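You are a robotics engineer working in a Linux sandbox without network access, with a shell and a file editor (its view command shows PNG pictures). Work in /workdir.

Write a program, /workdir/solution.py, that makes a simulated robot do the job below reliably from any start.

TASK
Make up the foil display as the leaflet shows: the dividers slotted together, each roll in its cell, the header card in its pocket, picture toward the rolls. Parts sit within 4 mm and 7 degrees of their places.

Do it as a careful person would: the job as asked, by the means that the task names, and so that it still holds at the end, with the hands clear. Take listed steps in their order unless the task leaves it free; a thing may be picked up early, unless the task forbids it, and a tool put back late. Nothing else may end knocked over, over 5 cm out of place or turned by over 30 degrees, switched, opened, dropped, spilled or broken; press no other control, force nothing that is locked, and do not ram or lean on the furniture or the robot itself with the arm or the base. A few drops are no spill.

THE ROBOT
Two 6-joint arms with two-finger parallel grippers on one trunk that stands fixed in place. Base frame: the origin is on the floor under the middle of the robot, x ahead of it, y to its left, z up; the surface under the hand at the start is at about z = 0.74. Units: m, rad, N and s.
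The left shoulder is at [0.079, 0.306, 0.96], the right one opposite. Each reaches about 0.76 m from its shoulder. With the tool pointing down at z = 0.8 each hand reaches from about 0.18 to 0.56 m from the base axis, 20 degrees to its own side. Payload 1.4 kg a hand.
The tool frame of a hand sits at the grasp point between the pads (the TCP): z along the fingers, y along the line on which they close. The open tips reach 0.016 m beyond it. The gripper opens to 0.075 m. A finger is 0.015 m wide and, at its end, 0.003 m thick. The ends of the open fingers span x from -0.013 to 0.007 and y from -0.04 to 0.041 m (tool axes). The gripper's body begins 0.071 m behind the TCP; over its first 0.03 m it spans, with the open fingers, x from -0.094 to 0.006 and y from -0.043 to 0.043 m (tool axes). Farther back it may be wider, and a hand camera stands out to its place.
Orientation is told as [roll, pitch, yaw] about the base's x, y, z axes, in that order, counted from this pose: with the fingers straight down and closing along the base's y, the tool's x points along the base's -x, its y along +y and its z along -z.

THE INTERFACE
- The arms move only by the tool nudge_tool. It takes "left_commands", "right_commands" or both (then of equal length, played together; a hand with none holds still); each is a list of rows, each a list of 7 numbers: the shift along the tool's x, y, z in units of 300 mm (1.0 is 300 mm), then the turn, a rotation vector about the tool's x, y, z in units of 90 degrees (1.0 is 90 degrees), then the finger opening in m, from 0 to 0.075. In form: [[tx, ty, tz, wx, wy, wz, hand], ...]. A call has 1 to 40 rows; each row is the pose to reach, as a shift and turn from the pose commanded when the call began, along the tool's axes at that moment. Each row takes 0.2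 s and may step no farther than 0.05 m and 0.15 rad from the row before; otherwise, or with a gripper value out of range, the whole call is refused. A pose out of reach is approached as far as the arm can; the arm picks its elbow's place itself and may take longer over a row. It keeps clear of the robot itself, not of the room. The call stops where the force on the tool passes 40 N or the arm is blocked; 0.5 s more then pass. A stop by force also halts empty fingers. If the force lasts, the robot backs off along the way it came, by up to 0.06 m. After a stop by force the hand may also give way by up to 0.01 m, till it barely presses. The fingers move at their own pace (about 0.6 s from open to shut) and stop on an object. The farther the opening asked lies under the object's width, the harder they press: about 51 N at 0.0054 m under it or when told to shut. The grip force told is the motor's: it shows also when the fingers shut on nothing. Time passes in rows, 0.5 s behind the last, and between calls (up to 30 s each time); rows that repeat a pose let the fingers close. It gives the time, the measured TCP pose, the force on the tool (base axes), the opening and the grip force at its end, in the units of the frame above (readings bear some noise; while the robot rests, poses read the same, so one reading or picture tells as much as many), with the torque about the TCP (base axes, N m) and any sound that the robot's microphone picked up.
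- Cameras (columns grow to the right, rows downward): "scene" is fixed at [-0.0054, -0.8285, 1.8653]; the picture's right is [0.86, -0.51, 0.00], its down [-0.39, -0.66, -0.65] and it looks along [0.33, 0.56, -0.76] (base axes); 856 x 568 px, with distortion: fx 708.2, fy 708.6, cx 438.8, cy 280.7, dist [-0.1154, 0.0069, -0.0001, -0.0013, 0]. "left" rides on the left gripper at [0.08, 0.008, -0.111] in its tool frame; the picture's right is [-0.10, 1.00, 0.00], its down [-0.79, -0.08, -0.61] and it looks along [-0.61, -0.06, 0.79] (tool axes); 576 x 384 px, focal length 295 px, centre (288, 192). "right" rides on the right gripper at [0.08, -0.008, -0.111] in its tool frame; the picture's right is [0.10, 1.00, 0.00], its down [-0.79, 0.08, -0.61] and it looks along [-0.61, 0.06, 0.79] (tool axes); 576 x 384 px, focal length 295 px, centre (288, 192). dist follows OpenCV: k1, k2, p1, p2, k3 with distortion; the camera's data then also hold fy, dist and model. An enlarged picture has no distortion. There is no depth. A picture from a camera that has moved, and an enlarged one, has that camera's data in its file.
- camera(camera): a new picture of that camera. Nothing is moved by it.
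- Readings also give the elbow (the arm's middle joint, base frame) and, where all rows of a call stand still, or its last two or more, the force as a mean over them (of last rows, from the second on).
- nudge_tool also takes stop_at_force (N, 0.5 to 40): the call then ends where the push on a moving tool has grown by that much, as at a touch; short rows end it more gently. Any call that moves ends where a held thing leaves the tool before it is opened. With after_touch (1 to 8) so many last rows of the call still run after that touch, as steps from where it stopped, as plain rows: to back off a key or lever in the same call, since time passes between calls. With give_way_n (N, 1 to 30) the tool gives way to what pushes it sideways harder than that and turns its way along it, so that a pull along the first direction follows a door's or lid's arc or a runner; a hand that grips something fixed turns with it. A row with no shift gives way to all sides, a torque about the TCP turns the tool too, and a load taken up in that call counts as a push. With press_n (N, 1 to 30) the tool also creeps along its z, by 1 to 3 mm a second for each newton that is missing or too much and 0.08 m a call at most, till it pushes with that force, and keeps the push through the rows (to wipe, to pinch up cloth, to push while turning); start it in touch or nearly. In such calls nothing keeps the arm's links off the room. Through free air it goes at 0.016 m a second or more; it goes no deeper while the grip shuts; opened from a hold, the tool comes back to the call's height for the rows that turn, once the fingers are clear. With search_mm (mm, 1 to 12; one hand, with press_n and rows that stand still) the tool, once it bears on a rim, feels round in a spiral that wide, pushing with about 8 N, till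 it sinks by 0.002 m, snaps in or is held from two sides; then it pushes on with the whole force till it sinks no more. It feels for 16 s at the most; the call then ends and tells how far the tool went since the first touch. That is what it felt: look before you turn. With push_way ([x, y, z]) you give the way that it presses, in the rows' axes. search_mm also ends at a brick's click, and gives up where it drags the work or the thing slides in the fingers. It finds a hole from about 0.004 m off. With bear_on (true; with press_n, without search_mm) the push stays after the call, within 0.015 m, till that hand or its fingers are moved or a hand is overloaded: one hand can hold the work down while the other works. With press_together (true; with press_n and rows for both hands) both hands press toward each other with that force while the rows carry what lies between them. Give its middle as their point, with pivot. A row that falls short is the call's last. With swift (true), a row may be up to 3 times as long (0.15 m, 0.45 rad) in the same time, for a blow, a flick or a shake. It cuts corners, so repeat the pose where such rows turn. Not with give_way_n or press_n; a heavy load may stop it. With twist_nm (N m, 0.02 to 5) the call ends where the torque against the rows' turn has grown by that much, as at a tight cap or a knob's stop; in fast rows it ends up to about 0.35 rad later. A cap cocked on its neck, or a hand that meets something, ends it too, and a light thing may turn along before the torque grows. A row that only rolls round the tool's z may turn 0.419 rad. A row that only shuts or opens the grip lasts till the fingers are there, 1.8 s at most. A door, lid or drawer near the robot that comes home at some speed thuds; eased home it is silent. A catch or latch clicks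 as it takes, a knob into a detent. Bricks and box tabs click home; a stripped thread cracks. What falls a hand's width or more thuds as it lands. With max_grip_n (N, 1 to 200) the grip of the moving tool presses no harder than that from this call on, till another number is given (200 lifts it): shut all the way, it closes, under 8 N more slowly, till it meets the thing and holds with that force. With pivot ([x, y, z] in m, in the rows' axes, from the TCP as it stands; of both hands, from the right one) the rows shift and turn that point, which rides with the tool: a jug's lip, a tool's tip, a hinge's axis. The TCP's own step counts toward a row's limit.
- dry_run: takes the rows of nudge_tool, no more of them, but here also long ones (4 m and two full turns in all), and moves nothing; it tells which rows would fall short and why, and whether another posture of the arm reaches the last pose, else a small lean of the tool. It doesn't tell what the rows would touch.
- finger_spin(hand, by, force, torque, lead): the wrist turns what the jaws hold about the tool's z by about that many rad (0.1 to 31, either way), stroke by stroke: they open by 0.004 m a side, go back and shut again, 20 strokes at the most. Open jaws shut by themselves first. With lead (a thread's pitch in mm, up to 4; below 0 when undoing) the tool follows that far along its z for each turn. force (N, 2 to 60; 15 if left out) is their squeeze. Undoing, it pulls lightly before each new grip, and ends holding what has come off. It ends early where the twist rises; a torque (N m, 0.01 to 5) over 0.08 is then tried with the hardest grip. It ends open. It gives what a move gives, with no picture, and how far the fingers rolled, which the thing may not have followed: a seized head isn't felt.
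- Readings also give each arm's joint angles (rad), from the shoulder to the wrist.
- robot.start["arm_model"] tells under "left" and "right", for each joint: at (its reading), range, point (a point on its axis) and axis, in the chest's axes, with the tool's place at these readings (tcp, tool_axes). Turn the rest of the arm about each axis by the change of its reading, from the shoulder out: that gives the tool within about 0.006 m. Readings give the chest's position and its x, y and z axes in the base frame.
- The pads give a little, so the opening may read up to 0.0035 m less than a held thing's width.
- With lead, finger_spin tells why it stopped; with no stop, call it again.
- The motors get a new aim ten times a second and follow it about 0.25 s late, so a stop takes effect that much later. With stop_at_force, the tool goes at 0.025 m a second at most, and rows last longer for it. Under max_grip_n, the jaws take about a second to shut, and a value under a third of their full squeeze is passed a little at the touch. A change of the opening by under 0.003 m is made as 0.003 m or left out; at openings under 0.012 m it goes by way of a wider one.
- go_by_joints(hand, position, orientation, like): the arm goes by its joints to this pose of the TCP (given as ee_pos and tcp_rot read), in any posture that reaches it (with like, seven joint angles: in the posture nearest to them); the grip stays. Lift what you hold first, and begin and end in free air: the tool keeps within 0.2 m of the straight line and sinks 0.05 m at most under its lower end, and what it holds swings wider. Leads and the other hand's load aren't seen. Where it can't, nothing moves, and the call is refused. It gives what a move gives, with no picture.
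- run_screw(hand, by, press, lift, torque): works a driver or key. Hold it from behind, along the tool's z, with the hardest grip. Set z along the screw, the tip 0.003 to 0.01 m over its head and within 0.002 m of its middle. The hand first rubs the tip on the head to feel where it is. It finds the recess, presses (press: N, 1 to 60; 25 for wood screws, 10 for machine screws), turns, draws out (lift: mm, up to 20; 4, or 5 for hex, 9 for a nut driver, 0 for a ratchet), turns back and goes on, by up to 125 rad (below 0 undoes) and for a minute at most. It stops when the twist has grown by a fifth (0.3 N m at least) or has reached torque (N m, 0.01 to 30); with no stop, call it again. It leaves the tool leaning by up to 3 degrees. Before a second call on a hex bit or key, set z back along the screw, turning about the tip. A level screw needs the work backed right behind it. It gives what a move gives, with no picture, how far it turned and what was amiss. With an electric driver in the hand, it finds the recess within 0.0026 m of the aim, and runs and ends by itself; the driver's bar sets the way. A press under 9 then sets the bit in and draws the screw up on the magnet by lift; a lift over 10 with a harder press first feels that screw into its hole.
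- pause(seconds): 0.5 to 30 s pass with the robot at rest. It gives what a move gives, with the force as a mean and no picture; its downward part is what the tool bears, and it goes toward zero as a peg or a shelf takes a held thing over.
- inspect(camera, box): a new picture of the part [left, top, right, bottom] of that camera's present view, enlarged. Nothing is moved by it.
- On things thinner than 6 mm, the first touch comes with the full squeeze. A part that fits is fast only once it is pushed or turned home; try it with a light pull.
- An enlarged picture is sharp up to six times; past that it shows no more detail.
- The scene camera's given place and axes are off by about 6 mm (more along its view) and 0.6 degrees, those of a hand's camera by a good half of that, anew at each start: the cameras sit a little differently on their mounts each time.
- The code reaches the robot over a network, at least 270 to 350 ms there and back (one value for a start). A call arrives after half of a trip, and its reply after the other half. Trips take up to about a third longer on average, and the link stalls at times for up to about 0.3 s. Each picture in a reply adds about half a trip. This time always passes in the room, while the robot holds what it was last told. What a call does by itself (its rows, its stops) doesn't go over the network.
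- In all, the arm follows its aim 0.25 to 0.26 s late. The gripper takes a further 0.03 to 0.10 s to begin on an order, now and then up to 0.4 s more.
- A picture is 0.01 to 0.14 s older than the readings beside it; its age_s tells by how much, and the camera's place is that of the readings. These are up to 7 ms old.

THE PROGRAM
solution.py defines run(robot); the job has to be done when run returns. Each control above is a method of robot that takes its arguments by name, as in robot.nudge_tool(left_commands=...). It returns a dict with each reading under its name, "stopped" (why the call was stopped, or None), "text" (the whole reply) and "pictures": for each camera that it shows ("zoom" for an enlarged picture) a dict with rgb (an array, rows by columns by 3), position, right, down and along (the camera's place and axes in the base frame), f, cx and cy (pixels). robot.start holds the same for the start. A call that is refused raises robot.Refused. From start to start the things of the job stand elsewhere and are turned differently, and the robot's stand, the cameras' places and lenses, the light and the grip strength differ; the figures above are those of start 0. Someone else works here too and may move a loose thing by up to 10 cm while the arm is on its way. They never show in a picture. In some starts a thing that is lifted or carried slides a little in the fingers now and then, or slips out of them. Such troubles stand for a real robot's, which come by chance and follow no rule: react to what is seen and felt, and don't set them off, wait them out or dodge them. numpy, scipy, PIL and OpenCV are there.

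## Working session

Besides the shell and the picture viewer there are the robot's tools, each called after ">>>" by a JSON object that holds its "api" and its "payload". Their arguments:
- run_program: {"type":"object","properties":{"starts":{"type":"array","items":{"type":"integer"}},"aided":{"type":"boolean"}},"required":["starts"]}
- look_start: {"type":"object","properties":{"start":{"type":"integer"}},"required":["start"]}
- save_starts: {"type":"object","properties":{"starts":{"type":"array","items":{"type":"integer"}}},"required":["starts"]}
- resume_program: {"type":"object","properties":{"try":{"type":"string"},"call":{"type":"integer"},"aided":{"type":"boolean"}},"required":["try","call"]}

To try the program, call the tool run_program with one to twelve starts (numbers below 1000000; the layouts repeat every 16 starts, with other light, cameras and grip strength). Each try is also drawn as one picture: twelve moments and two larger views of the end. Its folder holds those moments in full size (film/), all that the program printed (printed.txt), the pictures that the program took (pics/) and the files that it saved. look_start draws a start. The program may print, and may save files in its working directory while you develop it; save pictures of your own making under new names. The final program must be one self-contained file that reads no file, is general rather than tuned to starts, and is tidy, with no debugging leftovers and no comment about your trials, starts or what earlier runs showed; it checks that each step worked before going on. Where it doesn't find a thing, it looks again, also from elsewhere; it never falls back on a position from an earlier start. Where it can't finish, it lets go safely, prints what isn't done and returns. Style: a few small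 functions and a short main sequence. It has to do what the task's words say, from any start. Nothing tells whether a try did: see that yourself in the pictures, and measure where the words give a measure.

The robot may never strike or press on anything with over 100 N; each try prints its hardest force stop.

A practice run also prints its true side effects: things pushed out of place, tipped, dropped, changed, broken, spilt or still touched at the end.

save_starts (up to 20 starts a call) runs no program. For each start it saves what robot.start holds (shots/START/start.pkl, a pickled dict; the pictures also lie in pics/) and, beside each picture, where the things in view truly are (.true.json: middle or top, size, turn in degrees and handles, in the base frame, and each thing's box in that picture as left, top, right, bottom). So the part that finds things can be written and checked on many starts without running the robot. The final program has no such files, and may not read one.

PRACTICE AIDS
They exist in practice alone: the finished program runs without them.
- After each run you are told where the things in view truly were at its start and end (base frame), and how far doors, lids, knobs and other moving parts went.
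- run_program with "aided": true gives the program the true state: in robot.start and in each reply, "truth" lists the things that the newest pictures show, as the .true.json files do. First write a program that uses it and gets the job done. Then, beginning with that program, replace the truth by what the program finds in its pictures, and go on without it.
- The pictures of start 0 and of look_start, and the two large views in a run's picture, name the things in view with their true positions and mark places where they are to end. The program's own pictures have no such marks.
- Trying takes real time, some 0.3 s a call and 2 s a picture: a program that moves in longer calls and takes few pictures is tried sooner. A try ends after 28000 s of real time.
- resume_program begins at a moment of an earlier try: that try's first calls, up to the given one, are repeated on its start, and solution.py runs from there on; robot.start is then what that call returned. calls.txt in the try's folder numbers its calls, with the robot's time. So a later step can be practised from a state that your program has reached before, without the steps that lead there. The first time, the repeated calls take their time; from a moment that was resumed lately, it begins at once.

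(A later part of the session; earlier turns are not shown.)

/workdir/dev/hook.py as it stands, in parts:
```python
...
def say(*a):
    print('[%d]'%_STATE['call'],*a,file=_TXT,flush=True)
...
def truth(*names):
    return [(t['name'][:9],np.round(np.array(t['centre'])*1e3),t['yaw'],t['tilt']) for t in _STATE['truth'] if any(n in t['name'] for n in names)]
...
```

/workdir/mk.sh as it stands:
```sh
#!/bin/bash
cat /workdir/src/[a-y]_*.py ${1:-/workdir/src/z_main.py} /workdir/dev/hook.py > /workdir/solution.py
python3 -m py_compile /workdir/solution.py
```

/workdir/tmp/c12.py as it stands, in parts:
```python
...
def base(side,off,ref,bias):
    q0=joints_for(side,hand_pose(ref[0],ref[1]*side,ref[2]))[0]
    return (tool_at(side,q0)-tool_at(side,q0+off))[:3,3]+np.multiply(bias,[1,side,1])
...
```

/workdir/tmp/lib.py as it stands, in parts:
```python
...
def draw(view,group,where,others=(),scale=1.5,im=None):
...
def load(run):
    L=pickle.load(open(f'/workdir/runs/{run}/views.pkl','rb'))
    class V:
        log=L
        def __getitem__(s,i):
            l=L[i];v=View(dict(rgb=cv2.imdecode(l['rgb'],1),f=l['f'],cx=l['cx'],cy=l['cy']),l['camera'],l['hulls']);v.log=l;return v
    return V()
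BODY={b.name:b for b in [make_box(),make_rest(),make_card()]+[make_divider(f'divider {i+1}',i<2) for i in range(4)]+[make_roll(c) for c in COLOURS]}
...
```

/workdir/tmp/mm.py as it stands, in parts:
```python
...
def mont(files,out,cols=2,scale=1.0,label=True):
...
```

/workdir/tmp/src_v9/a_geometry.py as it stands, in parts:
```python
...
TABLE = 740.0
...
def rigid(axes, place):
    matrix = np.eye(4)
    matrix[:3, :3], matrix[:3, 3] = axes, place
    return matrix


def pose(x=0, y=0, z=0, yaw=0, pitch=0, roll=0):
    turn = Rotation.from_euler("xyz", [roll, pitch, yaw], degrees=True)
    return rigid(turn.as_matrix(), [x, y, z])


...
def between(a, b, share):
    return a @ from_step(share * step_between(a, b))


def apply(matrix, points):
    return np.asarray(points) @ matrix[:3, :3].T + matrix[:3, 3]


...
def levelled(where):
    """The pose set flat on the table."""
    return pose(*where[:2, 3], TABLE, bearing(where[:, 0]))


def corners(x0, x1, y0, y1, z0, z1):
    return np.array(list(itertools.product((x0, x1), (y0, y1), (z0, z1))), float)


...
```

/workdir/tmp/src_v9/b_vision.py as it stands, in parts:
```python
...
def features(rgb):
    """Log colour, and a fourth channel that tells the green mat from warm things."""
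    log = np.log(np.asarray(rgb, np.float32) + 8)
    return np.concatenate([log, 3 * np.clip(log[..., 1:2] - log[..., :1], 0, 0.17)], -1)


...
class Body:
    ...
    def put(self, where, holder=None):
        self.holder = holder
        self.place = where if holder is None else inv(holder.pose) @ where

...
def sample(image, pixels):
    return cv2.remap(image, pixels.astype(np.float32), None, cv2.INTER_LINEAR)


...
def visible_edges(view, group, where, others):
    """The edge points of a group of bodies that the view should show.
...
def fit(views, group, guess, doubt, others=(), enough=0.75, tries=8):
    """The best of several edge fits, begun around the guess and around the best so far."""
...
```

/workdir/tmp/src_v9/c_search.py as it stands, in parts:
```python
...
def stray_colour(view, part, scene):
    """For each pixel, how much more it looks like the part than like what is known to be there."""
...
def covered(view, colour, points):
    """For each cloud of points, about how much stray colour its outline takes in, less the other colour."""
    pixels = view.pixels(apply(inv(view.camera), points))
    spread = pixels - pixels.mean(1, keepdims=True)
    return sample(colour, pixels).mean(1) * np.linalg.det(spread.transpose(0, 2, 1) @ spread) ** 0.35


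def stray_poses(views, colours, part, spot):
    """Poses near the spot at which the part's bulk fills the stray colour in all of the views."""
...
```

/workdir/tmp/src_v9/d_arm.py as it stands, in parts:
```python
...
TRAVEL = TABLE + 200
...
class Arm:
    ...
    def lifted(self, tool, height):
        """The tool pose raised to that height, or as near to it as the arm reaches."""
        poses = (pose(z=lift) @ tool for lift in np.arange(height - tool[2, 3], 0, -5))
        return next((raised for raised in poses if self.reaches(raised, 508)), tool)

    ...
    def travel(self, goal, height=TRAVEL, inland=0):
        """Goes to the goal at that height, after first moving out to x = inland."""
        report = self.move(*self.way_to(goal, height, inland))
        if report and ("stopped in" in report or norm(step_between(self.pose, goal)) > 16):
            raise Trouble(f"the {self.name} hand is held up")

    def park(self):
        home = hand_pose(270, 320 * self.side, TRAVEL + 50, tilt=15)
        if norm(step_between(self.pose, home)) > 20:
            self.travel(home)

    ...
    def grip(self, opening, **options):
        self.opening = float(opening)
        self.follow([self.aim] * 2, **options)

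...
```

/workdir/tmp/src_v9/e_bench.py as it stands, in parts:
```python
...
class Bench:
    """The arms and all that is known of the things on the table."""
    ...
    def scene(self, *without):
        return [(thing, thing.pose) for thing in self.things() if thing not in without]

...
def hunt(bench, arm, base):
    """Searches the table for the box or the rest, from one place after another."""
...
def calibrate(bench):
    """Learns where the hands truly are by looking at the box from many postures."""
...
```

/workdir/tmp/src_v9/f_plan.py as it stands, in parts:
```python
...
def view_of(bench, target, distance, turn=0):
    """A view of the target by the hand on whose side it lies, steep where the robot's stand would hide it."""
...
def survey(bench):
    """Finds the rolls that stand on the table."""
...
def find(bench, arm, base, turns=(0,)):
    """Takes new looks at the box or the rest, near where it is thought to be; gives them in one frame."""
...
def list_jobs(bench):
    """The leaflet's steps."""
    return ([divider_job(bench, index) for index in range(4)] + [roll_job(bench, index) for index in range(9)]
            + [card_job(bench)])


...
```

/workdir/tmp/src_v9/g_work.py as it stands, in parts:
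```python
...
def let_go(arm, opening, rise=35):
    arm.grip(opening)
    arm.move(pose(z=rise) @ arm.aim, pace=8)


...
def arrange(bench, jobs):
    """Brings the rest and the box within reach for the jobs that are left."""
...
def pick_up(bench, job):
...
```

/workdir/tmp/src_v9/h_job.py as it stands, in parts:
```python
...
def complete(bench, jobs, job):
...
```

```bash
cd /workdir && cat > dev/x30.py <<'EOF'

def run(robot):
    bench = Bench(robot); jobs = list_jobs(bench)
    rng = np.random.default_rng(int(abs(robot.start['left_ee_pos'][1]) * 1e4))
    calibrate(bench); hunt(bench, bench.left, bench.rest)
    bench.homes = {base: levelled(base.pose) for base in (bench.rest, bench.box)}
    bench.left.park(); survey(bench); bench.right.park()
    k = int(rng.choice([0, 0, 1, 2, 3]))
    for job in jobs[:k]: complete(bench, jobs, job)
    arrange(bench, jobs)
    for job, mid in zip(jobs[k:], (False, True)):
        arm, part = job.arm, job.part
        pick_up(bench, job)
        goal = bench.box.pose @ job.seat @ pose(z=15) @ job.entry @ job.grip
        if mid:
            goal = between(arm.lifted(arm.aim, TRAVEL + 70 * (part is bench.card)), arm.lifted(goal, TRAVEL), rng.uniform(0, .6))
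        arm.travel(pose(*rng.normal(0, 3, 2), rng.uniform(-20, 10)) @ goal)
        near = arm.pose
        say('PRE', part.name, mid, near[:3, 3])
        arm.grip(14); part.put(None); let_go(arm, 14); arm.park(); bench.right.park()
        say('DROP', k, part.name, mid)
        if not mid:
            hunt(bench, bench.right, bench.box)
            views = find(bench, bench.right, bench.box, (25, -25))
        else:
            views = [view_of(bench, np.r_[near[:2, 3], TABLE + 20], 330, turn) for turn in (-40, 40)]
        say('VIEWS', [v.id for v in views], truth('divider', 'card'))
        _STATE.setdefault('drops', []).append(dict(part=part.name, near=near, views=[(v.id, v.camera) for v in views], scene=[(b.name, p) for b, p in bench.scene()], truth=_STATE['truth']))
        pickle.dump(_STATE['drops'], open('drops.pkl', 'wb'))
        bench.right.park(); bench.left.park()
EOF
./mk.sh dev/x30.py
```

```text
(no output)
```

>>> {"api": "run_program", "payload": {"starts": [16,17,18,19,20,21,22,23], "aided": true}}

```text
start 16: the program ran to its end; ended at 503 s after 267 calls; force stops 0; side effects: display gold on the floor; picture: runs/059_start16/film.png
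truly, at the start (base frame, m): display box middle [0.467, -0.068, 0.762], turned -76.0 degrees; slotted divider middle [0.436, 0.237, 0.766], turned -94.0 degrees; slotted divider middle [0.481, 0.233, 0.766], turned -94.0 degrees; slotted divider middle [0.526, 0.23, 0.766], turned -94.0 degrees; slotted divider middle [0.571, 0.227, 0.766], turned -94.0 degrees; header card middle [0.613, 0.224, 0.821], turned -94.0 degrees; gold foil roll middle [0.456, -0.346, 0.772], turned -104.0 degrees; silver foil roll middle [0.386, -0.201, 0.772], turned -101.0 degrees; orange foil roll middle [0.628, -0.21, 0.772], turned -84.0 degrees; red foil roll middle [0.331, -0.389, 0.772], turned -82.0 degrees; pink foil roll middle [0.608, -0.15, 0.772], turned -75.0 degrees; purple foil roll middle [0.545, -0.216, 0.772], turned -58.0 degrees; blue foil roll middle [0.311, -0.168, 0.772], turned -101.0 degrees; green foil roll middle [0.596, -0.386, 0.772], turned -122.0 degrees; black foil roll middle [0.45, -0.208, 0.772], turned -118.0 degrees; small letter t block middle [0.37, 0.49, 0.752], turned -98.0 degrees
truly, at the end (base frame, m): display box middle [0.43, -0.023, 0.762], turned -60.0 degrees; slotted divider middle [0.444, -0.015, 0.764], turned -60.0 degrees; slotted divider middle [0.407, -0.036, 0.764], turned -60.0 degrees; slotted divider middle [0.436, -0.044, 0.764], turned 30.0 degrees; slotted divider middle [0.415, -0.007, 0.764], turned 30.0 degrees; header card middle [0.523, 0.234, 0.821], turned -94.0 degrees; silver foil roll middle [0.386, -0.201, 0.772], turned -101.0 degrees; orange foil roll middle [0.628, -0.21, 0.772], turned -84.0 degrees; red foil roll middle [0.331, -0.389, 0.772], turned -82.0 degrees; pink foil roll middle [0.608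, -0.15, 0.772], turned -75.0 degrees; purple foil roll middle [0.545, -0.216, 0.772], turned -58.0 degrees; blue foil roll middle [0.311, -0.168, 0.772], turned -101.0 degrees; green foil roll middle [0.596, -0.386, 0.772], turned -122.0 degrees; black foil roll middle [0.45, -0.208, 0.772], turned -118.0 degrees; slotted rest middle [0.433, 0.24, 0.749], turned -94.0 degrees

start 17: the program ran to its end; ended at 397 s after 232 calls; force stops 0; side effects: none; picture: runs/059_start17/film.png
truly, at the start (base frame, m): display box middle [0.526, -0.031, 0.762], turned -114.0 degrees; slotted divider middle [0.435, 0.19, 0.766], turned -54.0 degrees; slotted divider middle [0.471, 0.217, 0.766], turned -54.0 degrees; slotted divider middle [0.508, 0.243, 0.766], turned -54.0 degrees; slotted divider middle [0.544, 0.269, 0.766], turned -54.0 degrees; header card middle [0.579, 0.294, 0.821], turned -54.0 degrees; gold foil roll middle [0.506, -0.324, 0.772], turned -88.0 degrees; silver foil roll middle [0.365, -0.143, 0.772], turned -69.0 degrees; orange foil roll middle [0.584, -0.217, 0.772], turned -105.0 degrees; red foil roll middle [0.309, -0.217, 0.772], turned -106.0 degrees; pink foil roll middle [0.534, -0.158, 0.772], turned -95.0 degrees; purple foil roll middle [0.518, -0.239, 0.772], turned -127.0 degrees; blue foil roll middle [0.433, -0.252, 0.772], turned -114.0 degrees; green foil roll middle [0.611, -0.342, 0.772], turned -98.0 degrees; black foil roll middle [0.463, -0.163, 0.772], turned -95.0 degrees; slotted rest middle [0.508, 0.243, 0.749], turned -54.0 degrees
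truly, at the end (base frame, m): display box middle [0.438, 0.019, 0.762], turned -70.0 degrees; slotted divider middle [0.454, 0.025, 0.764], turned -70.0 degrees; slotted divider middle [0.413, 0.01, 0.764], turned -70.0 degrees; slotted divider middle [0.433, -0.01, 0.804], turned 19.0 degrees; slotted divider middle [0.539, 0.242, 0.759], turned -45.0 degrees; header card middle [0.585, 0.298, 0.821], turned -54.0 degrees; gold foil roll middle [0.506, -0.324, 0.772], turned -88.0 degrees; silver foil roll middle [0.365, -0.143, 0.772], turned -69.0 degrees; orange foil roll middle [0.584, -0.217, 0.772], turned -105.0 degrees; red foil roll middle [0.309, -0.217, 0.772], turned -106.0 degrees; pink foil roll middle [0.534, -0.158, 0.772], turned -95.0 degrees; purple foil roll middle [0.518, -0.239, 0.772], turned -127.0 degrees; blue foil roll middle [0.433, -0.252, 0.772], turned -114.0 degrees; green foil roll middle [0.611, -0.342, 0.772], turned -98.0 degrees; black foil roll middle [0.463, -0.163, 0.772], turned -95.0 degrees; slotted rest middle [0.508, 0.243, 0.749], turned -54.0 degrees

start 18: the program ran to its end; ended at 455 s after 256 calls; force stops 0; side effects: none; picture: runs/059_start18/film.png
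truly, at the start (base frame, m): display box middle [0.492, -0.02, 0.762], turned -126.0 degrees; slotted divider middle [0.465, 0.206, 0.766], turned -98.0 degrees; slotted divider middle [0.509, 0.2, 0.766], turned -98.0 degrees; slotted divider middle [0.554, 0.193, 0.766], turned -98.0 degrees; slotted divider middle [0.598, 0.187, 0.766], turned -98.0 degrees; header card middle [0.64, 0.181, 0.821], turned -98.0 degrees; gold foil roll middle [0.519, -0.313, 0.772], turned -112.0 degrees; silver foil roll middle [0.355, -0.126, 0.772], turned -119.0 degrees; orange foil roll middle [0.616, -0.237, 0.772], turned -83.0 degrees; red foil roll middle [0.328, -0.201, 0.772], turned -96.0 degrees; pink foil roll middle [0.666, -0.041, 0.772], turned -101.0 degrees; purple foil roll middle [0.423, -0.161, 0.772], turned -110.0 degrees; blue foil roll middle [0.384, -0.243, 0.772], turned -95.0 degrees; green foil roll middle [0.594, -0.331, 0.772], turned -54.0 degrees; black foil roll middle [0.643, -0.138, 0.772], turned -58.0 degrees; small letter t block middle [0.42, 0.54, 0.752], turned -98.0 degrees
truly, at the end (base frame, m): display box middle [0.413, 0.052, 0.762], turned -91.0 degrees; slotted divider middle [0.429, 0.052, 0.764], turned -91.0 degrees; slotted divider middle [0.387, 0.053, 0.764], turned -91.0 degrees; slotted divider middle [0.407, 0.032, 0.764], turned -1.0 degrees; slotted divider middle [0.407, 0.074, 0.787], turned -1.0 degrees; header card middle [0.518, 0.197, 0.821], turned -100.0 degrees; gold foil roll middle [0.548, -0.379, 0.758], turned -163.0 degrees; silver foil roll middle [0.355, -0.126, 0.772], turned -119.0 degrees; orange foil roll middle [0.616, -0.237, 0.772], turned -83.0 degrees; red foil roll middle [0.328,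 -0.201, 0.772], turned -96.0 degrees; pink foil roll middle [0.666, -0.041, 0.772], turned -101.0 degrees; purple foil roll middle [0.423, -0.161, 0.772], turned -110.0 degrees; blue foil roll middle [0.384, -0.243, 0.772], turned -95.0 degrees; green foil roll middle [0.594, -0.331, 0.772], turned -54.0 degrees; black foil roll middle [0.643, -0.138, 0.772], turned -58.0 degrees; slotted rest middle [0.425, 0.213, 0.749], turned -100.0 degrees
~~~~~~~~~~^^^^^^^^^^^^^^^^^^^^^^^^^^^^^^^^^^^^^^^^^^^^^^^^^^^^^^^^^
  File "solution.py", line 689, in travel
    report = self.move(*self.way_to(goal, height, inland))
  File "solution.py", line 659, in move
    return self.follow(goals + goals[-1:] * (4 if pace > 10 else 1), **options)
           ~~~~~~~~~~~^^^^^^^^^^^^^^^^^^^^^^^^^^^^^^^^^^^^^^^^^^^^^^^^^^^^^^^^^
  File "solution.py", line 1623, in _fo
    j0=s.joints.copy();o=_follow(s,goals,**k);m=step_between(goals[-1],s.pose)
                         ~~~~~~~^^^^^^^^^^^^^
  File "solution.py", line 651, in follow
    raise Trouble(f"something slipped from the {self.name} hand")
<run_path>.Trouble: something slipped from the right hand

start 19: the program ran to its end; ended at 338 s after 202 calls; force stops 0; side effects: none; picture: runs/059_start19/film.png
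truly, at the start (base frame, m): display box middle [0.493, 0.035, 0.762], turned -63.0 degrees; slotted divider middle [0.455, 0.201, 0.766], turned -70.0 degrees; slotted divider middle [0.498, 0.216, 0.766], turned -70.0 degrees; slotted divider middle [0.54, 0.231, 0.766], turned -70.0 degrees; slotted divider middle [0.583, 0.246, 0.766], turned -70.0 degrees; header card middle [0.623, 0.26, 0.821], turned -70.0 degrees; gold foil roll middle [0.5, -0.251, 0.772], turned -115.0 degrees; silver foil roll middle [0.396, -0.11, 0.772], turned -94.0 degrees; orange foil roll middle [0.678, -0.136, 0.772], turned -95.0 degrees; red foil roll middle [0.416, -0.269, 0.772], turned -76.0 degrees; pink foil roll middle [0.601, -0.165, 0.772], turned -125.0 degrees; purple foil roll middle [0.529, -0.166, 0.772], turned -87.0 degrees; blue foil roll middle [0.414, -0.205, 0.772], turned -98.0 degrees; green foil roll middle [0.699, -0.232, 0.772], turned -110.0 degrees; black foil roll middle [0.46, -0.094, 0.772], turned -81.0 degrees; small letter t block middle [0.42, 0.59, 0.752], turned -98.0 degrees
truly, at the end (base frame, m): display box middle [0.467, 0.034, 0.762], turned -53.0 degrees; slotted divider middle [0.48, 0.044, 0.764], turned -53.0 degrees; slotted divider middle [0.424, 0.001, 0.761], turned -53.0 degrees; slotted divider middle [0.446, 0.111, 0.779], turned -39.0 degrees; slotted divider middle [0.509, 0.219, 0.766], turned -71.0 degrees; header card middle [0.552, 0.234, 0.821], turned -71.0 degrees; gold foil roll middle [0.5, -0.251, 0.772], turned -115.0 degrees; silver foil roll middle [0.396, -0.11, 0.772], turned -94.0 degrees; orange foil roll middle [0.678, -0.136, 0.772], turned -95.0 degrees; red foil roll middle [0.416, -0.269, 0.772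], turned -76.0 degrees; pink foil roll middle [0.601, -0.165, 0.772], turned -125.0 degrees; purple foil roll middle [0.529, -0.166, 0.772], turned -87.0 degrees; blue foil roll middle [0.414, -0.205, 0.772], turned -98.0 degrees; green foil roll middle [0.699, -0.232, 0.772], turned -110.0 degrees; black foil roll middle [0.46, -0.094, 0.772], turned -81.0 degrees; slotted rest middle [0.467, 0.204, 0.749], turned -71.0 degrees

start 20: the program ran to its end; ended at 444 s after 255 calls; force stops 0; side effects: display gold on the floor; picture: runs/059_start20/film.png
truly, at the start (base frame, m): display box middle [0.5, 0.023, 0.762], turned -116.0 degrees; slotted divider middle [0.405, 0.233, 0.766], turned -84.0 degrees; slotted divider middle [0.45, 0.238, 0.766], turned -84.0 degrees; slotted divider middle [0.494, 0.243, 0.766], turned -84.0 degrees; slotted divider middle [0.539, 0.248, 0.766], turned -84.0 degrees; header card middle [0.581, 0.252, 0.821], turned -84.0 degrees; gold foil roll middle [0.491, -0.253, 0.772], turned -106.0 degrees; silver foil roll middle [0.403, -0.125, 0.772], turned -118.0 degrees; orange foil roll middle [0.574, -0.194, 0.772], turned -74.0 degrees; red foil roll middle [0.293, -0.217, 0.772], turned -63.0 degrees; pink foil roll middle [0.562, -0.127, 0.772], turned -83.0 degrees; purple foil roll middle [0.499, -0.164, 0.772], turned -99.0 degrees; blue foil roll middle [0.421, -0.21, 0.772], turned -52.0 degrees; green foil roll middle [0.566, -0.295, 0.772], turned -81.0 degrees; black foil roll middle [0.475, -0.11, 0.772], turned -90.0 degrees; small letter t block middle [0.37, 0.59, 0.752], turned -98.0 degrees
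truly, at the end (base frame, m): display box middle [0.426, 0.04, 0.762], turned -75.0 degrees; slotted divider middle [0.441, 0.045, 0.764], turned -75.0 degrees; slotted divider middle [0.401, 0.034, 0.764], turned -75.0 degrees; slotted divider middle [0.427, 0.019, 0.764], turned 15.0 degrees; slotted divider middle [0.417, 0.055, 0.783], turned 14.0 degrees; header card middle [0.524, 0.248, 0.821], turned -84.0 degrees; silver foil roll middle [0.403, -0.125, 0.772], turned -118.0 degrees; orange foil roll middle [0.574, -0.194, 0.772], turned -74.0 degrees; red foil roll middle [0.293, -0.217, 0.772], turned -63.0 degrees; pink foil roll middle [0.562, -0.127, 0.772], turned -83.0 degrees; purple foil roll middle [0.499, -0.164, 0.772], turned -99.0 degrees; blue foil roll middle [0.421, -0.21, 0.772], turned -52.0 degrees; green foil roll middle [0.566, -0.295, 0.772], turned -81.0 degrees; black foil roll middle [0.475, -0.11, 0.772], turned -90.0 degrees; slotted rest middle [0.434, 0.239, 0.749], turned -84.0 degrees

start 21: the program ran to its end; ended at 339 s after 196 calls; force stops 0; side effects: none; picture: runs/059_start21/film.png
truly, at the start (base frame, m): display box middle [0.532, 0.051, 0.762], turned -79.0 degrees; slotted divider middle [0.438, 0.202, 0.766], turned -64.0 degrees; slotted divider middle [0.478, 0.222, 0.766], turned -64.0 degrees; slotted divider middle [0.519, 0.242, 0.766], turned -64.0 degrees; slotted divider middle [0.559, 0.262, 0.766], turned -64.0 degrees; header card middle [0.597, 0.28, 0.821], turned -64.0 degrees; gold foil roll middle [0.5, -0.304, 0.772], turned -88.0 degrees; silver foil roll middle [0.543, -0.071, 0.772], turned -71.0 degrees; orange foil roll middle [0.607, -0.217, 0.772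], turned -70.0 degrees; red foil roll middle [0.406, -0.304, 0.772], turned -91.0 degrees; pink foil roll middle [0.474, -0.093, 0.772], turned -119.0 degrees; purple foil roll middle [0.414, -0.174, 0.772], turned -64.0 degrees; blue foil roll middle [0.329, -0.123, 0.772], turned -94.0 degrees; green foil roll middle [0.594, -0.363, 0.772], turned -114.0 degrees; black foil roll middle [0.612, -0.072, 0.772], turned -62.0 degrees; slotted rest middle [0.519, 0.242, 0.749], turned -64.0 degrees
truly, at the end (base frame, m): display box middle [0.466, 0.041, 0.762], turned -48.0 degrees; slotted divider middle [0.478, 0.052, 0.764], turned -49.0 degrees; slotted divider middle [0.447, 0.021, 0.78], turned -50.0 degrees; slotted divider middle [0.478, 0.126, 0.785], turned -6.0 degrees; slotted divider middle [0.51, 0.235, 0.766], turned -64.0 degrees; header card middle [0.546, 0.252, 0.821], turned -64.0 degrees; gold foil roll middle [0.5, -0.304, 0.772], turned -88.0 degrees; silver foil roll middle [0.543, -0.071, 0.772], turned -71.0 degrees; orange foil roll middle [0.607, -0.217, 0.772], turned -70.0 degrees; red foil roll middle [0.406, -0.304, 0.772], turned -91.0 degrees; pink foil roll middle [0.474, -0.093, 0.772], turned -119.0 degrees; purple foil roll middle [0.414, -0.174, 0.772], turned -64.0 degrees; blue foil roll middle [0.329, -0.123, 0.772], turned -94.0 degrees; green foil roll middle [0.594, -0.363, 0.772], turned -114.0 degrees; black foil roll middle [0.612, -0.072, 0.772], turned -62.0 degrees; slotted rest middle [0.469, 0.215, 0.749], turned -64.0 degrees

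start 22: the program ran to its end; ended at 472 s after 277 calls; force stops 0; side effects: display gold on the floor; picture: runs/059_start22/film.png
truly, at the start (base frame, m): display box middle [0.436, 0.02, 0.762], turned -124.0 degrees; slotted divider middle [0.391, 0.29, 0.766], turned -93.0 degrees; slotted divider middle [0.436, 0.287, 0.766], turned -93.0 degrees; slotted divider middle [0.481, 0.285, 0.766], turned -93.0 degrees; slotted divider middle [0.526, 0.282, 0.766], turned -93.0 degrees; header card middle [0.568, 0.28, 0.821], turned -93.0 degrees; gold foil roll middle [0.455, -0.321, 0.772], turned -66.0 degrees; silver foil roll middle [0.292, -0.115, 0.772], turned -105.0 degrees; orange foil roll middle [0.55, -0.245, 0.772], turned -89.0 degrees; red foil roll middle [0.302, -0.19, 0.772], turned -59.0 degrees; pink foil roll middle [0.571, -0.179, 0.772], turned -100.0 degrees; purple foil roll middle [0.385, -0.136, 0.772], turned -68.0 degrees; blue foil roll middle [0.35, -0.255, 0.772], turned -79.0 degrees; green foil roll middle [0.567, -0.316, 0.772], turned -102.0 degrees; black foil roll middle [0.481, -0.184, 0.772], turned -116.0 degrees; slotted rest middle [0.481, 0.285, 0.749], turned -93.0 degrees
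truly, at the end (base frame, m): display box middle [0.401, 0.045, 0.762], turned -99.0 degrees; slotted divider middle [0.417, 0.043, 0.764], turned -99.0 degrees; slotted divider middle [0.375, 0.049, 0.764], turned -99.0 degrees; slotted divider middle [0.393, 0.025, 0.764], turned -8.0 degrees; slotted divider middle [0.399, 0.062, 0.783], turned -10.0 degrees; header card middle [0.536, 0.283, 0.821], turned -94.0 degrees; silver foil roll middle [0.292, -0.115, 0.772], turned -105.0 degrees; orange foil roll middle [0.55, -0.245, 0.772], turned -89.0 degrees; red foil roll middle [0.302, -0.19, 0.772], turned -59.0 degrees; pink foil roll middle [0.571, -0.179, 0.772], turned -100.0 degrees; purple foil roll middle [0.385, -0.136, 0.772], turned -68.0 degrees; blue foil roll middle [0.35, -0.255, 0.772], turned -79.0 degrees; green foil roll middle [0.567, -0.316, 0.772], turned -102.0 degrees; black foil roll middle [0.481, -0.184, 0.772], turned -116.0 degrees; slotted rest middle [0.446, 0.288, 0.749], turned -93.0 degrees; small letter t block middle [0.37, 0.54, 0.752], turned -98.0 degrees

start 23: the program ran to its end; ended at 242 s after 144 calls; force stops 0; side effects: none; picture: runs/059_start23/film.png
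truly, at the start (base frame, m): display box middle [0.469, 0.037, 0.762], turned -106.0 degrees; slotted divider middle [0.434, 0.282, 0.766], turned -64.0 degrees; slotted divider middle [0.475, 0.301, 0.766], turned -64.0 degrees; slotted divider middle [0.515, 0.321, 0.766], turned -64.0 degrees; slotted divider middle [0.556, 0.341, 0.766], turned -64.0 degrees; header card middle [0.594, 0.36, 0.821], turned -64.0 degrees; gold foil roll middle [0.508, -0.239, 0.772], turned -90.0 degrees; silver foil roll middle [0.33, -0.119, 0.772], turned -98.0 degrees; orange foil roll middle [0.594, -0.192, 0.772], turned -63.0 degrees; red foil roll middle [0.32, -0.196, 0.772], turned -71.0 degrees; pink foil roll middle [0.604, -0.124, 0.772], turned -79.0 degrees; purple foil roll middle [0.486, -0.166, 0.772], turned -93.0 degrees; blue foil roll middle [0.391, -0.126, 0.772], turned -90.0 degrees; green foil roll middle [0.45, -0.271, 0.772], turned -96.0 degrees; black foil roll middle [0.485, -0.102, 0.772], turned -109.0 degrees; small letter t block middle [0.37, 0.59, 0.752], turned -98.0 degrees
truly, at the end (base frame, m): display box middle [0.432, 0.079, 0.762], turned -85.0 degrees; slotted divider middle [0.472, 0.085, 0.77], turned -96.0 degrees; slotted divider middle [0.43, 0.181, 0.771], turned -78.0 degrees; slotted divider middle [0.469, 0.298, 0.766], turned -65.0 degrees; slotted divider middle [0.51, 0.318, 0.766], turned -65.0 degrees; header card middle [0.55, 0.337, 0.821], turned -65.0 degrees; gold foil roll middle [0.508, -0.239, 0.772], turned -90.0 degrees; silver foil roll middle [0.33, -0.119, 0.772], turned -98.0 degrees; orange foil roll middle [0.594, -0.192, 0.772], turned -63.0 degrees; red foil roll middle [0.32, -0.196, 0.772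], turned -71.0 degrees; pink foil roll middle [0.604, -0.124, 0.772], turned -79.0 degrees; purple foil roll middle [0.486, -0.166, 0.772], turned -93.0 degrees; blue foil roll middle [0.391, -0.126, 0.772], turned -90.0 degrees; green foil roll middle [0.45, -0.271, 0.772], turned -96.0 degrees; black foil roll middle [0.485, -0.102, 0.772], turned -109.0 degrees; slotted rest middle [0.469, 0.298, 0.749], turned -65.0 degrees
```

```bash
cd /workdir && cp tmp/final_v1.py solution.py && cat tmp/mm.py && cat > tmp/d1.py <<'EOF'
from lib import *
ims=[]
for r in sorted(glob.glob('/workdir/runs/059*')):
    V=load(r.split('/')[-1])
    for d in pickle.load(open(r+'/drops.pkl','rb')):
        if 'roll' in d['part']: continue
        v=V[d['views'][0][0]]
        im=cv2.resize(np.uint8(255*(v.rgb[:,:,::-1]/255)**.8),(420,300));cv2.putText(im,r[-2:]+' '+d['part'],(4,16),0,.55,(0,255,255),1);ims.append(im)
mont(ims,'a.png',4)
EOF
cd tmp && python3 d1.py
```

```text
import sys,cv2,numpy as np
def mont(files,out,cols=2,scale=1.0,label=True):
    ims=[]
    for f in files:
        im=cv2.imread(f) if isinstance(f,str) else f
        if scale!=1: im=cv2.resize(im,None,fx=scale,fy=scale,interpolation=cv2.INTER_CUBIC if scale>1 else cv2.INTER_AREA)
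        if label and isinstance(f,str): cv2.putText(im,f.split('/')[-1],(5,15),0,0.5,(0,255,255),1)
        ims.append(im)
    h=max(i.shape[0] for i in ims);w=max(i.shape[1] for i in ims)
    rows=(len(ims)+cols-1)//cols
    M=np.zeros((rows*h,cols*w,3),np.uint8)
    for k,i in enumerate(ims): M[k//cols*h:k//cols*h+i.shape[0],k%cols*w:k%cols*w+i.shape[1]]=i
    cv2.imwrite(out,M)
if __name__=='__main__':
    mont(sys.argv[4:],sys.argv[1],int(sys.argv[2]),float(sys.argv[3]))
```

View /workdir/tmp/a.png

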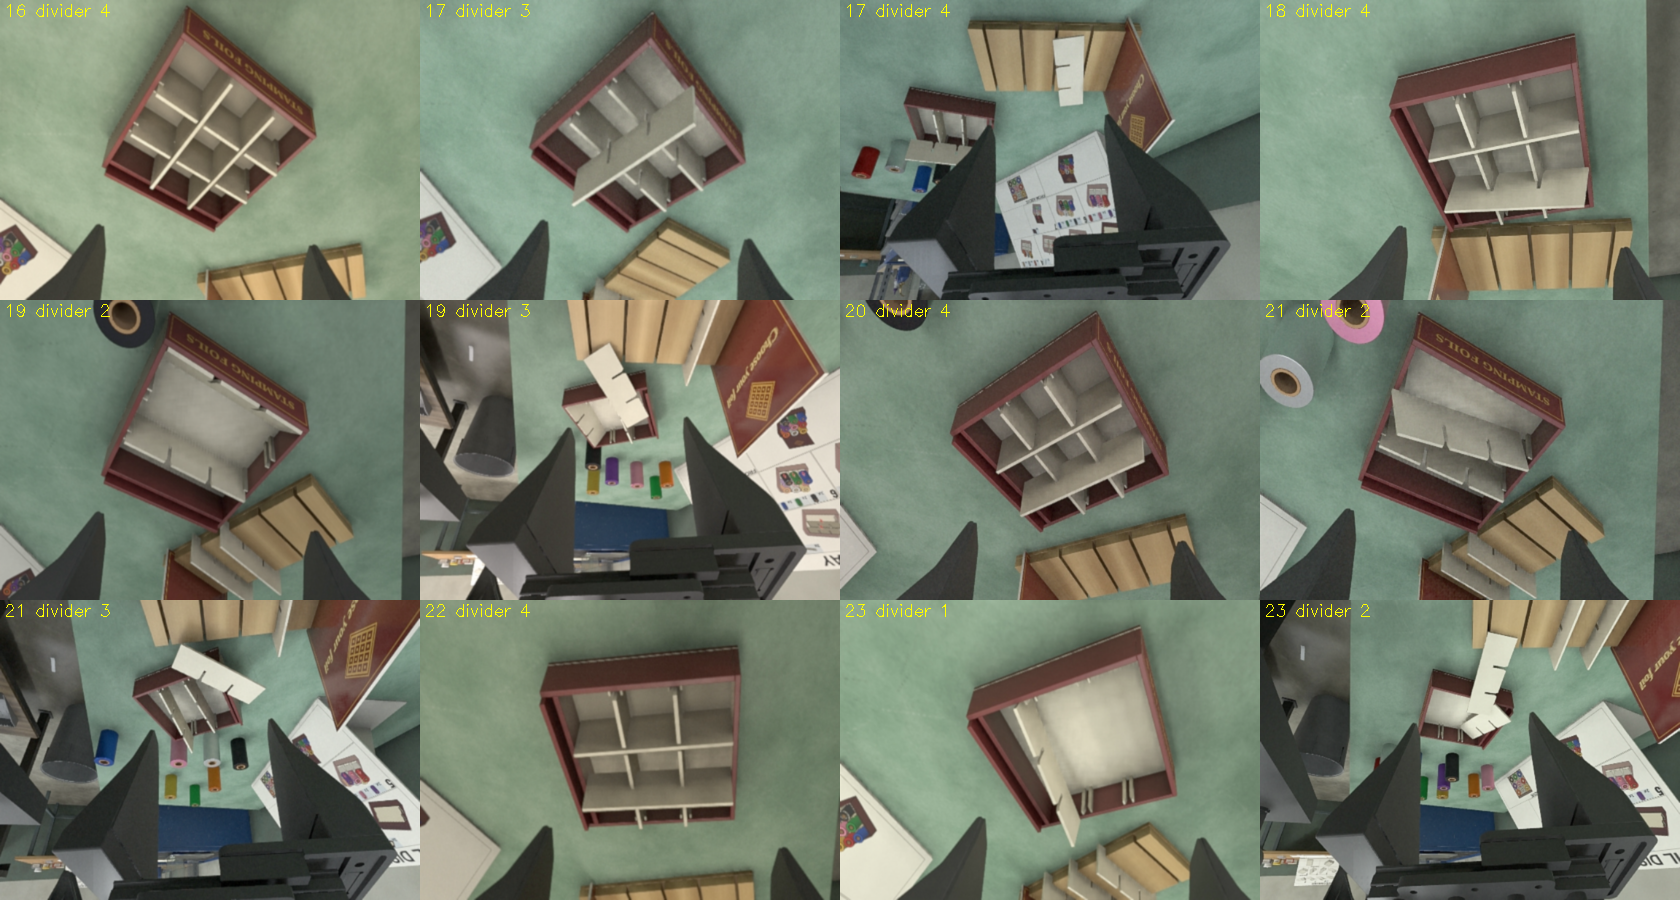

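```bash
cd /workdir && cmp solution.py tmp/final_v1.py && echo "real program in place"
```

```text
real program in place
```

>>> {"api": "run_program", "payload": {"starts": [112]}}

```text
start 112: the program ran to its end; ended at 1434 s after 713 calls; force stops 0; side effects: none; picture: runs/060_start112/film.png
truly, at the start (base frame, m): display box middle [0.467, -0.068, 0.762], turned -76.0 degrees; slotted divider middle [0.436, 0.237, 0.766], turned -94.0 degrees; slotted divider middle [0.481, 0.233, 0.766], turned -94.0 degrees; slotted divider middle [0.526, 0.23, 0.766], turned -94.0 degrees; slotted divider middle [0.571, 0.227, 0.766], turned -94.0 degrees; header card middle [0.613, 0.224, 0.821], turned -94.0 degrees; gold foil roll middle [0.456, -0.346, 0.772], turned -104.0 degrees; silver foil roll middle [0.386, -0.201, 0.772], turned -101.0 degrees; orange foil roll middle [0.628, -0.21, 0.772], turned -84.0 degrees; red foil roll middle [0.331, -0.389, 0.772], turned -82.0 degrees; pink foil roll middle [0.608, -0.15, 0.772], turned -75.0 degrees; purple foil roll middle [0.545, -0.216, 0.772], turned -58.0 degrees; blue foil roll middle [0.311, -0.168, 0.772], turned -101.0 degrees; green foil roll middle [0.596, -0.386, 0.772], turned -122.0 degrees; black foil roll middle [0.45, -0.208, 0.772], turned -118.0 degrees; small letter t block middle [0.37, 0.49, 0.752], turned -98.0 degrees
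truly, at the end (base frame, m): display box middle [0.452, -0.075, 0.762], turned -75.0 degrees; slotted divider middle [0.468, -0.07, 0.764], turned -74.0 degrees; slotted divider middle [0.427, -0.081, 0.764], turned -75.0 degrees; slotted divider middle [0.454, -0.096, 0.764], turned 14.0 degrees; slotted divider middle [0.442, -0.055, 0.764], turned 15.0 degrees; header card middle [0.514, -0.057, 0.819], turned -74.0 degrees; gold foil roll middle [0.478, -0.024, 0.776], turned -38.0 degrees; silver foil roll middle [0.49, -0.065, 0.776], turned -60.0 degrees; orange foil roll middle [0.5, -0.107, 0.776], turned -45.0 degrees; red foil roll middle [0.436, -0.035, 0.776], turned -3.0 degrees; pink foil roll middle [0.447, -0.077, 0.776], turned -30.0 degrees; purple foil roll middle [0.461, -0.115, 0.776], turned -4.0 degrees; blue foil roll middle [0.394, -0.045, 0.776], turned -66.0 degrees; green foil roll middle [0.405, -0.087, 0.776], turned -47.0 degrees; black foil roll middle [0.416, -0.129, 0.776], turned -72.0 degrees; small letter t block middle [0.37, 0.49, 0.752], turned -98.0 degrees
The display is made up.
```

```bash
cd /workdir/tmp && cat > chk.py <<'EOF'
# rows: start | box0 x y yaw | box x y yaw | 4 dividers (x y z yaw) | card (x y z yaw) | 9 rolls (x y z)
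import sys,numpy as np
M,P=-4.4,42.6
for line in sys.stdin:
    if not line.strip(): continue
    n,b0,b,d,c,r=[np.array(s.split(),float) for s in line.split('|')]
    flats=np.r_[d,c].reshape(5,4);r=r.reshape(9,3)
    want=np.array([(M+P/2,0,764),(M-P/2,0,764),(M,-P/2,764),(M,P/2,764),(64.8,0,819)]+[(M+P*(1-i//3),P*(1-i%3),776) for i in range(9)])
    got=np.vstack([flats[:,:3],r]);a=np.radians(b[2]+90);R=np.array([[np.cos(a),-np.sin(a)],[np.sin(a),np.cos(a)]])
    e=np.linalg.norm(np.c_[(got[:,:2]-b[:2])@R,got[:,2]]-want,axis=1)
    ang=np.abs((flats[:,3]-b[2]-[0,0,90,90,0]+90)%180-90);ang[4]=abs((flats[4,3]-b[2]+180)%360-180)
    print('%d flats %.1f rolls %.1f mm, yaw %.0f deg; box moved %.0f mm %.0f deg'%(n[0],e[:5].max(),e[5:].max(),ang.max(),np.linalg.norm(b[:2]-b0[:2]),abs(b[2]-b0[2])))
EOF
python3 chk.py <<'EOF'
112|467 -68 -76|452 -75 -75|468 -70 764 -74 427 -81 764 -75 454 -96 764 14 442 -55 764 15|514 -57 819 -74|478 -24 776 490 -65 776 500 -107 776 436 -35 776 447 -77 776 461 -115 776 394 -45 776 405 -87 776 416 -129 776
EOF
cat > d2.py <<'EOF'
from lib import *
def cases():
    for r in sorted(glob.glob('/workdir/runs/059*')):
        V=load(r.split('/')[-1])
        for k,d in enumerate(pickle.load(open(r+'/drops.pkl','rb'))):
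            if 'roll' in d['part']: continue
            views=[]
            for i,c in d['views']:
                v=V[i];v.camera=c;views.append(v)
            T=[t for t in d['truth'] if 'divider' in t['name']]
            yield r[-2:]+'ab'[k],BODY[d['part']],views,[(BODY[n],p) for n,p in d['scene']],d['near'],T
if __name__=='__main__':
    for name,part,views,scene,near,T in cases():
        print(name,part.name,[v.rgb.shape[:2] for v in views],near[:3,3],[(np.round(np.array(t['centre'])*1e3),t['yaw'],t['tilt']) for t in T if t['centre'][2] not in(.764,.766)])
EOF
python3 d2.py
```

```text
112 flats 1.4 rolls 3.2 mm, yaw 1 deg; box moved 17 mm 1 deg
16a divider 4 [(384, 576), (384, 576)] [412.11  -6.17 840.92] []
17a divider 3 [(384, 576), (384, 576)] [427.45  -9.95 858.17] [(array([433., -10., 804.]), 19.0, 180)]
17b divider 4 [(384, 576), (384, 576)] [515.74 234.38 937.34] [(array([433., -10., 804.]), 19.0, 180), (array([539., 242., 759.]), -45.0, 90)]
18a divider 4 [(384, 576), (384, 576)] [398.16  73.75 842.59] [(array([407.,  74., 787.]), -1.0, 172)]
19a divider 2 [(384, 576), (384, 576)] [439.47  23.8  842.62] [(array([424.,   1., 761.]), -53.0, 38)]
19b divider 3 [(384, 576), (384, 576)] [465.47 130.29 924.76] [(array([424.,   1., 761.]), -53.0, 38), (array([446., 111., 779.]), -39.0, 104)]
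20a divider 4 [(384, 576), (384, 576)] [413.9   58.74 850.72] [(array([417.,  55., 783.]), 14.0, 180)]
21a divider 2 [(384, 576), (384, 576)] [442.24  25.96 831.96] [(array([447.,  21., 780.]), -50.0, 16)]
21b divider 3 [(384, 576), (384, 576)] [473.88 107.69 927.08] [(array([447.,  21., 780.]), -50.0, 16), (array([478., 126., 785.]), -6.0, 99)]
22a divider 4 [(384, 576), (384, 576)] [388.68  65.59 849.58] [(array([399.,  62., 783.]), -10.0, 180)]
23a divider 1 [(384, 576), (384, 576)] [457.82  93.12 835.02] [(array([459.,  83., 780.]), -85.0, 16)]
23b divider 2 [(384, 576), (384, 576)] [415.38 170.76 936.27] [(array([472.,  85., 770.]), -96.0, 66), (array([430., 181., 771.]), -78.0, 91)]
```

```bash
cd /workdir/tmp && cat > d3.py <<'EOF'
from d2 import *
ims=[]
for name,part,views,scene,near,T in cases():
    t=time.time();spot=np.r_[near[:2,3],TABLE+30]
    colours=[stray_colour(v,part,scene) for v in views]
    res=[fit(views,[(part,pose(*-part.middle))],g@pose(*part.middle),(5,5,5,8,8,8),scene,tries=4) for g in stray_poses(views,colours,part,spot)]
    w,q=max(res,key=lambda r:r[1])
    print(name,'%.2f'%q,'err %.0f'%min(norm(np.array(t['centre'])*1e3-w[:3,3]) for t in T if name=='16a' or t['centre'][2] not in(.764,.766)),'%.1fs'%(time.time()-t),flush=True)
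    im=draw(views[0],[(part,pose(*-part.middle))],w,scene,.72);cv2.putText(im,'%s %.2f'%(name,q),(4,16),0,.55,(0,255,255),1)
    im[...,2]=np.where(cv2.resize(colours[0],im.shape[1::-1])>.5,255,im[...,2]);ims.append(im)
mont(ims,'a.png',4)
EOF
python3 d3.py
```

```text
16a 0.62 err 17 3.2s
17a 0.41 err 14 3.1s
17b 0.47 err 7 2.6s
18a 0.67 err 27 2.9s
19a 0.70 err 26 2.7s
19b 0.47 err 6 2.6s
20a 0.60 err 33 3.4s
21a 0.82 err 2 3.1s
21b 0.70 err 5 3.8s
22a 0.47 err 24 3.3s
23a 0.38 err 16 3.5s
23b 0.47 err 45 4.3s
```

View /workdir/tmp/a.png

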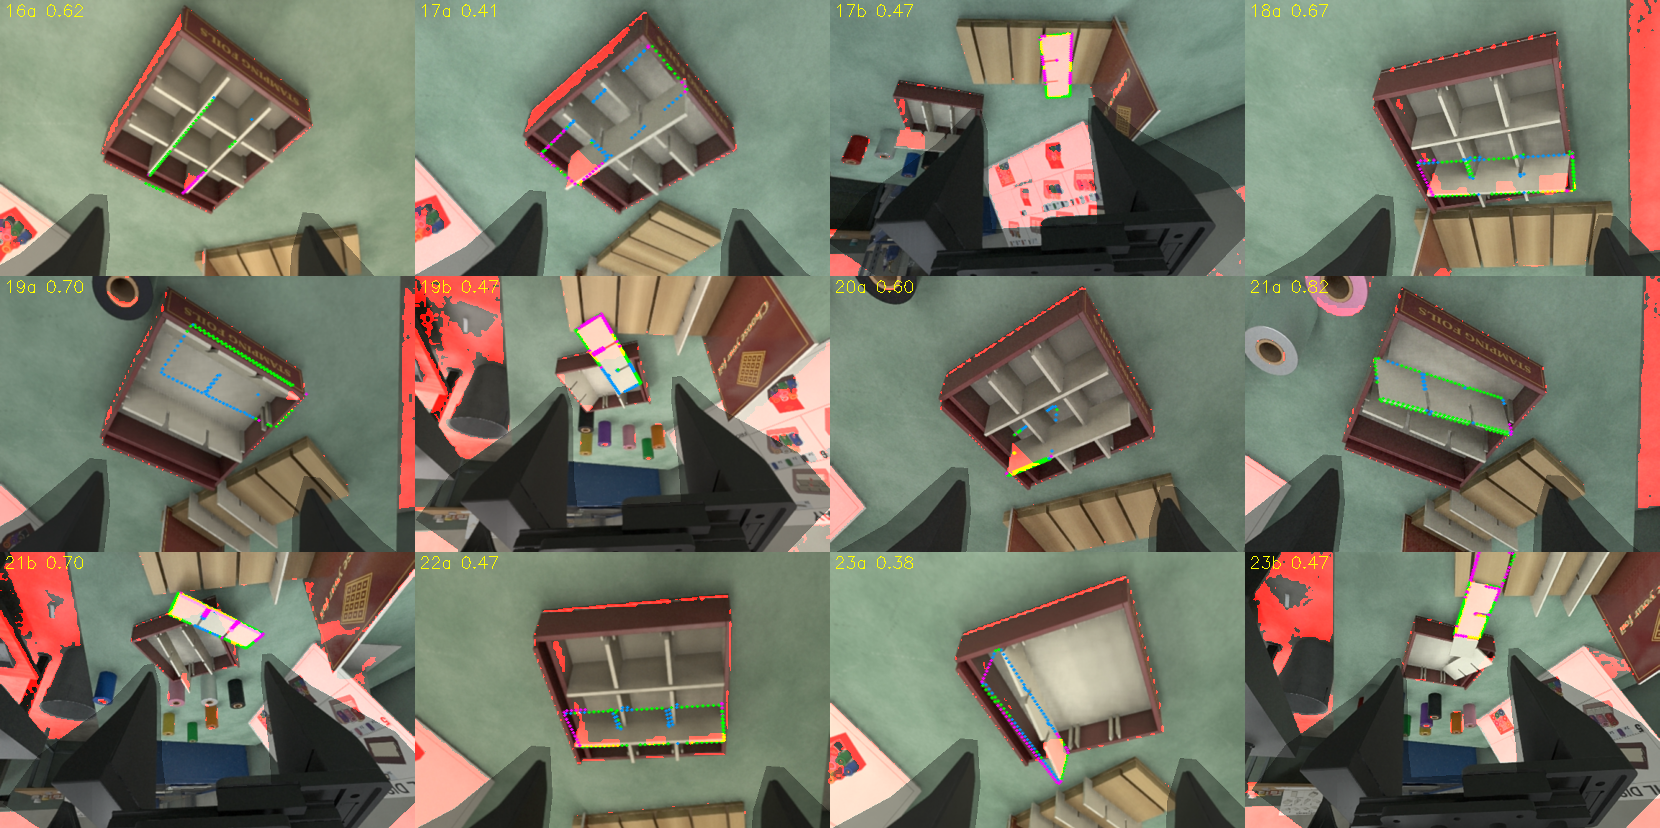

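```bash
cd /workdir/tmp && cat > d4.py <<'EOF'
from d2 import *
def stray_edges(view, scene):
    grey = view.features[..., :3].mean(2)
    slope = cv2.Sobel(grey, -1, 1, 0) + 1j * cv2.Sobel(grey, -1, 0, 1)
    field = np.complex64(-slope ** 2 / (np.abs(slope) ** 2 + EPS ** 2) * view.free)
    known = np.zeros(grey.shape, np.complex64)
    for body, where in scene:
        _, pixels, normals, _, _ = visible_edges(view, [(body, np.eye(4))], where, scene)
        for p, n in zip(pixels, normals):
            x, y = np.int32(p + .5); n = n[0] + 1j * n[1]
            patch = field[max(y - 4, 0):y + 5, max(x - 4, 0):x + 5]
            patch *= (patch * np.conj(n * n)).real > -0.8 * np.abs(patch)
    return np.dstack([field.real, field.imag])
def traced(view, field, rim):
    pixels = view.pixels(apply(inv(view.camera), rim))
    step = (np.roll(pixels, -1, 1) - pixels) @ [1, 1j]
    along = sample(field, (np.roll(pixels, -1, 1) + pixels) / 2) @ [1, -1j]
    return ((along * step ** 2).real / (np.abs(step) + 1e-6)).sum(1)
def poses2(views, colours, fields, part, spot):
    random = np.random.default_rng(0)
    bulk = random.uniform(part.corners[0], part.corners[-1], (100, 3)) - part.middle
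    c = (part.corners - part.middle)[[0, 1, 5, 4]] * [1, 0, 1]
    rim = np.vstack([np.linspace(a, b, int(norm(a - b) / 6), endpoint=False) for a, b in zip(c, np.roll(c, -1, 0))])
    places, turns = spot + random.normal(0, [25, 25, 15], (30000, 3)), Rotation.random(30000, random_state=0)
    for spread in 8 * 0.8 ** np.arange(10):
        M = turns.as_matrix().transpose(0, 2, 1)
        points = bulk @ M + places[:, None]
        score = 0
        for view, colour, field in zip(views, colours, fields):
            score = score + W * covered(view, colour, points) + traced(view, cv2.GaussianBlur(field, (0, 0), spread * .7 + .5) * (spread * .7 + .5)**.7, rim @ M + places[:, None])
        sunk = np.maximum(TABLE - 2 - points[..., 2].min(1), 0)
        best = np.argsort(0.05 * sunk * np.abs(score) - score)[:K]
        poses = [rigid(turns[index].as_matrix(), places[index]) @ pose(*-part.middle) for index in best[::K//4]]
        places = places[best.repeat(25)] + random.normal(0, spread * .7, (K * 25, 3))
        turns = Rotation.from_rotvec(random.normal(0, spread, (K * 25, 3)), degrees=True) * turns[best.repeat(25)]
    return poses, score[best[0]]
EPS,W,K=float(sys.argv[1]),float(sys.argv[2]),200
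ims=[]
for name,part,views,scene,near,T in cases():
    t=time.time();spot=np.r_[near[:2,3],TABLE+35]
    colours=[stray_colour(v,part,scene) for v in views];fields=[stray_edges(v,scene) for v in views]
    G,s=poses2(views,colours,fields,part,spot)
    res=[fit(views,[(part,pose(*-part.middle))],g@pose(*part.middle)@pose(roll=f),(3,3,3,6,4,4),scene,tries=2,enough=.9) for g in G[:2] for f in(0,180)]
    w,q=max(res,key=lambda r:r[1]);g=G[0]@pose(*part.middle)
    err=lambda w:min(norm(np.array(t['centre'])*1e3-w[:3,3]) for t in T if name=='16a' or t['centre'][2] not in(.764,.766))
    print(name,'s %.0f err0 %.0f'%(s,err(g)),'%.2f'%q,'err %.0f'%err(w),'up %.2f'%w[2,2],np.array([r[1] for r in res]),'%.1fs'%(time.time()-t),flush=True)
    im=draw(views[0],[(part,pose(*-part.middle))],w,scene,.72);cv2.putText(im,'%s %.2f'%(name,q),(4,16),0,.55,(0,255,255),1)
    im[...,2]=np.where(cv2.resize(norm(fields[0],axis=2),im.shape[1::-1])>.5,255,im[...,2]);ims.append(im)
mont(ims,'a.png',4)
EOF
python3 d4.py 0.25 0.03
```

```text
16a s 470 err0 5 0.92 err 2 up 1.00 [0.9  0.92 0.85 0.83] 4.0s
17a s 668 err0 3 0.93 err 2 up 1.00 [0.93 0.9  0.93 0.9 ] 3.3s
17b s 308 err0 4 0.49 err 5 up -0.04 [0.48 0.49 0.49 0.48] 3.6s
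18a s 537 err0 1 0.96 err 1 up 0.99 [0.96 0.82 0.96 0.82] 4.2s
19a s 573 err0 21 0.86 err 21 up -0.87 [0.85 0.86 0.84 0.78] 4.4s
19b s 476 err0 4 0.59 err 3 up 0.23 [0.48 0.58 0.5  0.59] 3.9s
20a s 528 err0 1 0.96 err 2 up 1.00 [0.87 0.96 0.87 0.96] 4.4s
21a s 570 err0 4 0.89 err 2 up 0.96 [0.89 0.88 0.88 0.89] 3.7s
21b s 583 err0 5 0.83 err 5 up 0.20 [0.82 0.7  0.71 0.83] 3.4s
22a s 638 err0 30 0.63 err 32 up 0.70 [0.56 0.41 0.63 0.59] 3.1s
23a s 480 err0 3 0.86 err 2 up 0.96 [0.78 0.86 0.78 0.86] 4.4s
23b s 378 err0 9 0.60 err 8 up -0.08 [0.51 0.6  0.53 0.58] 6.0s
```

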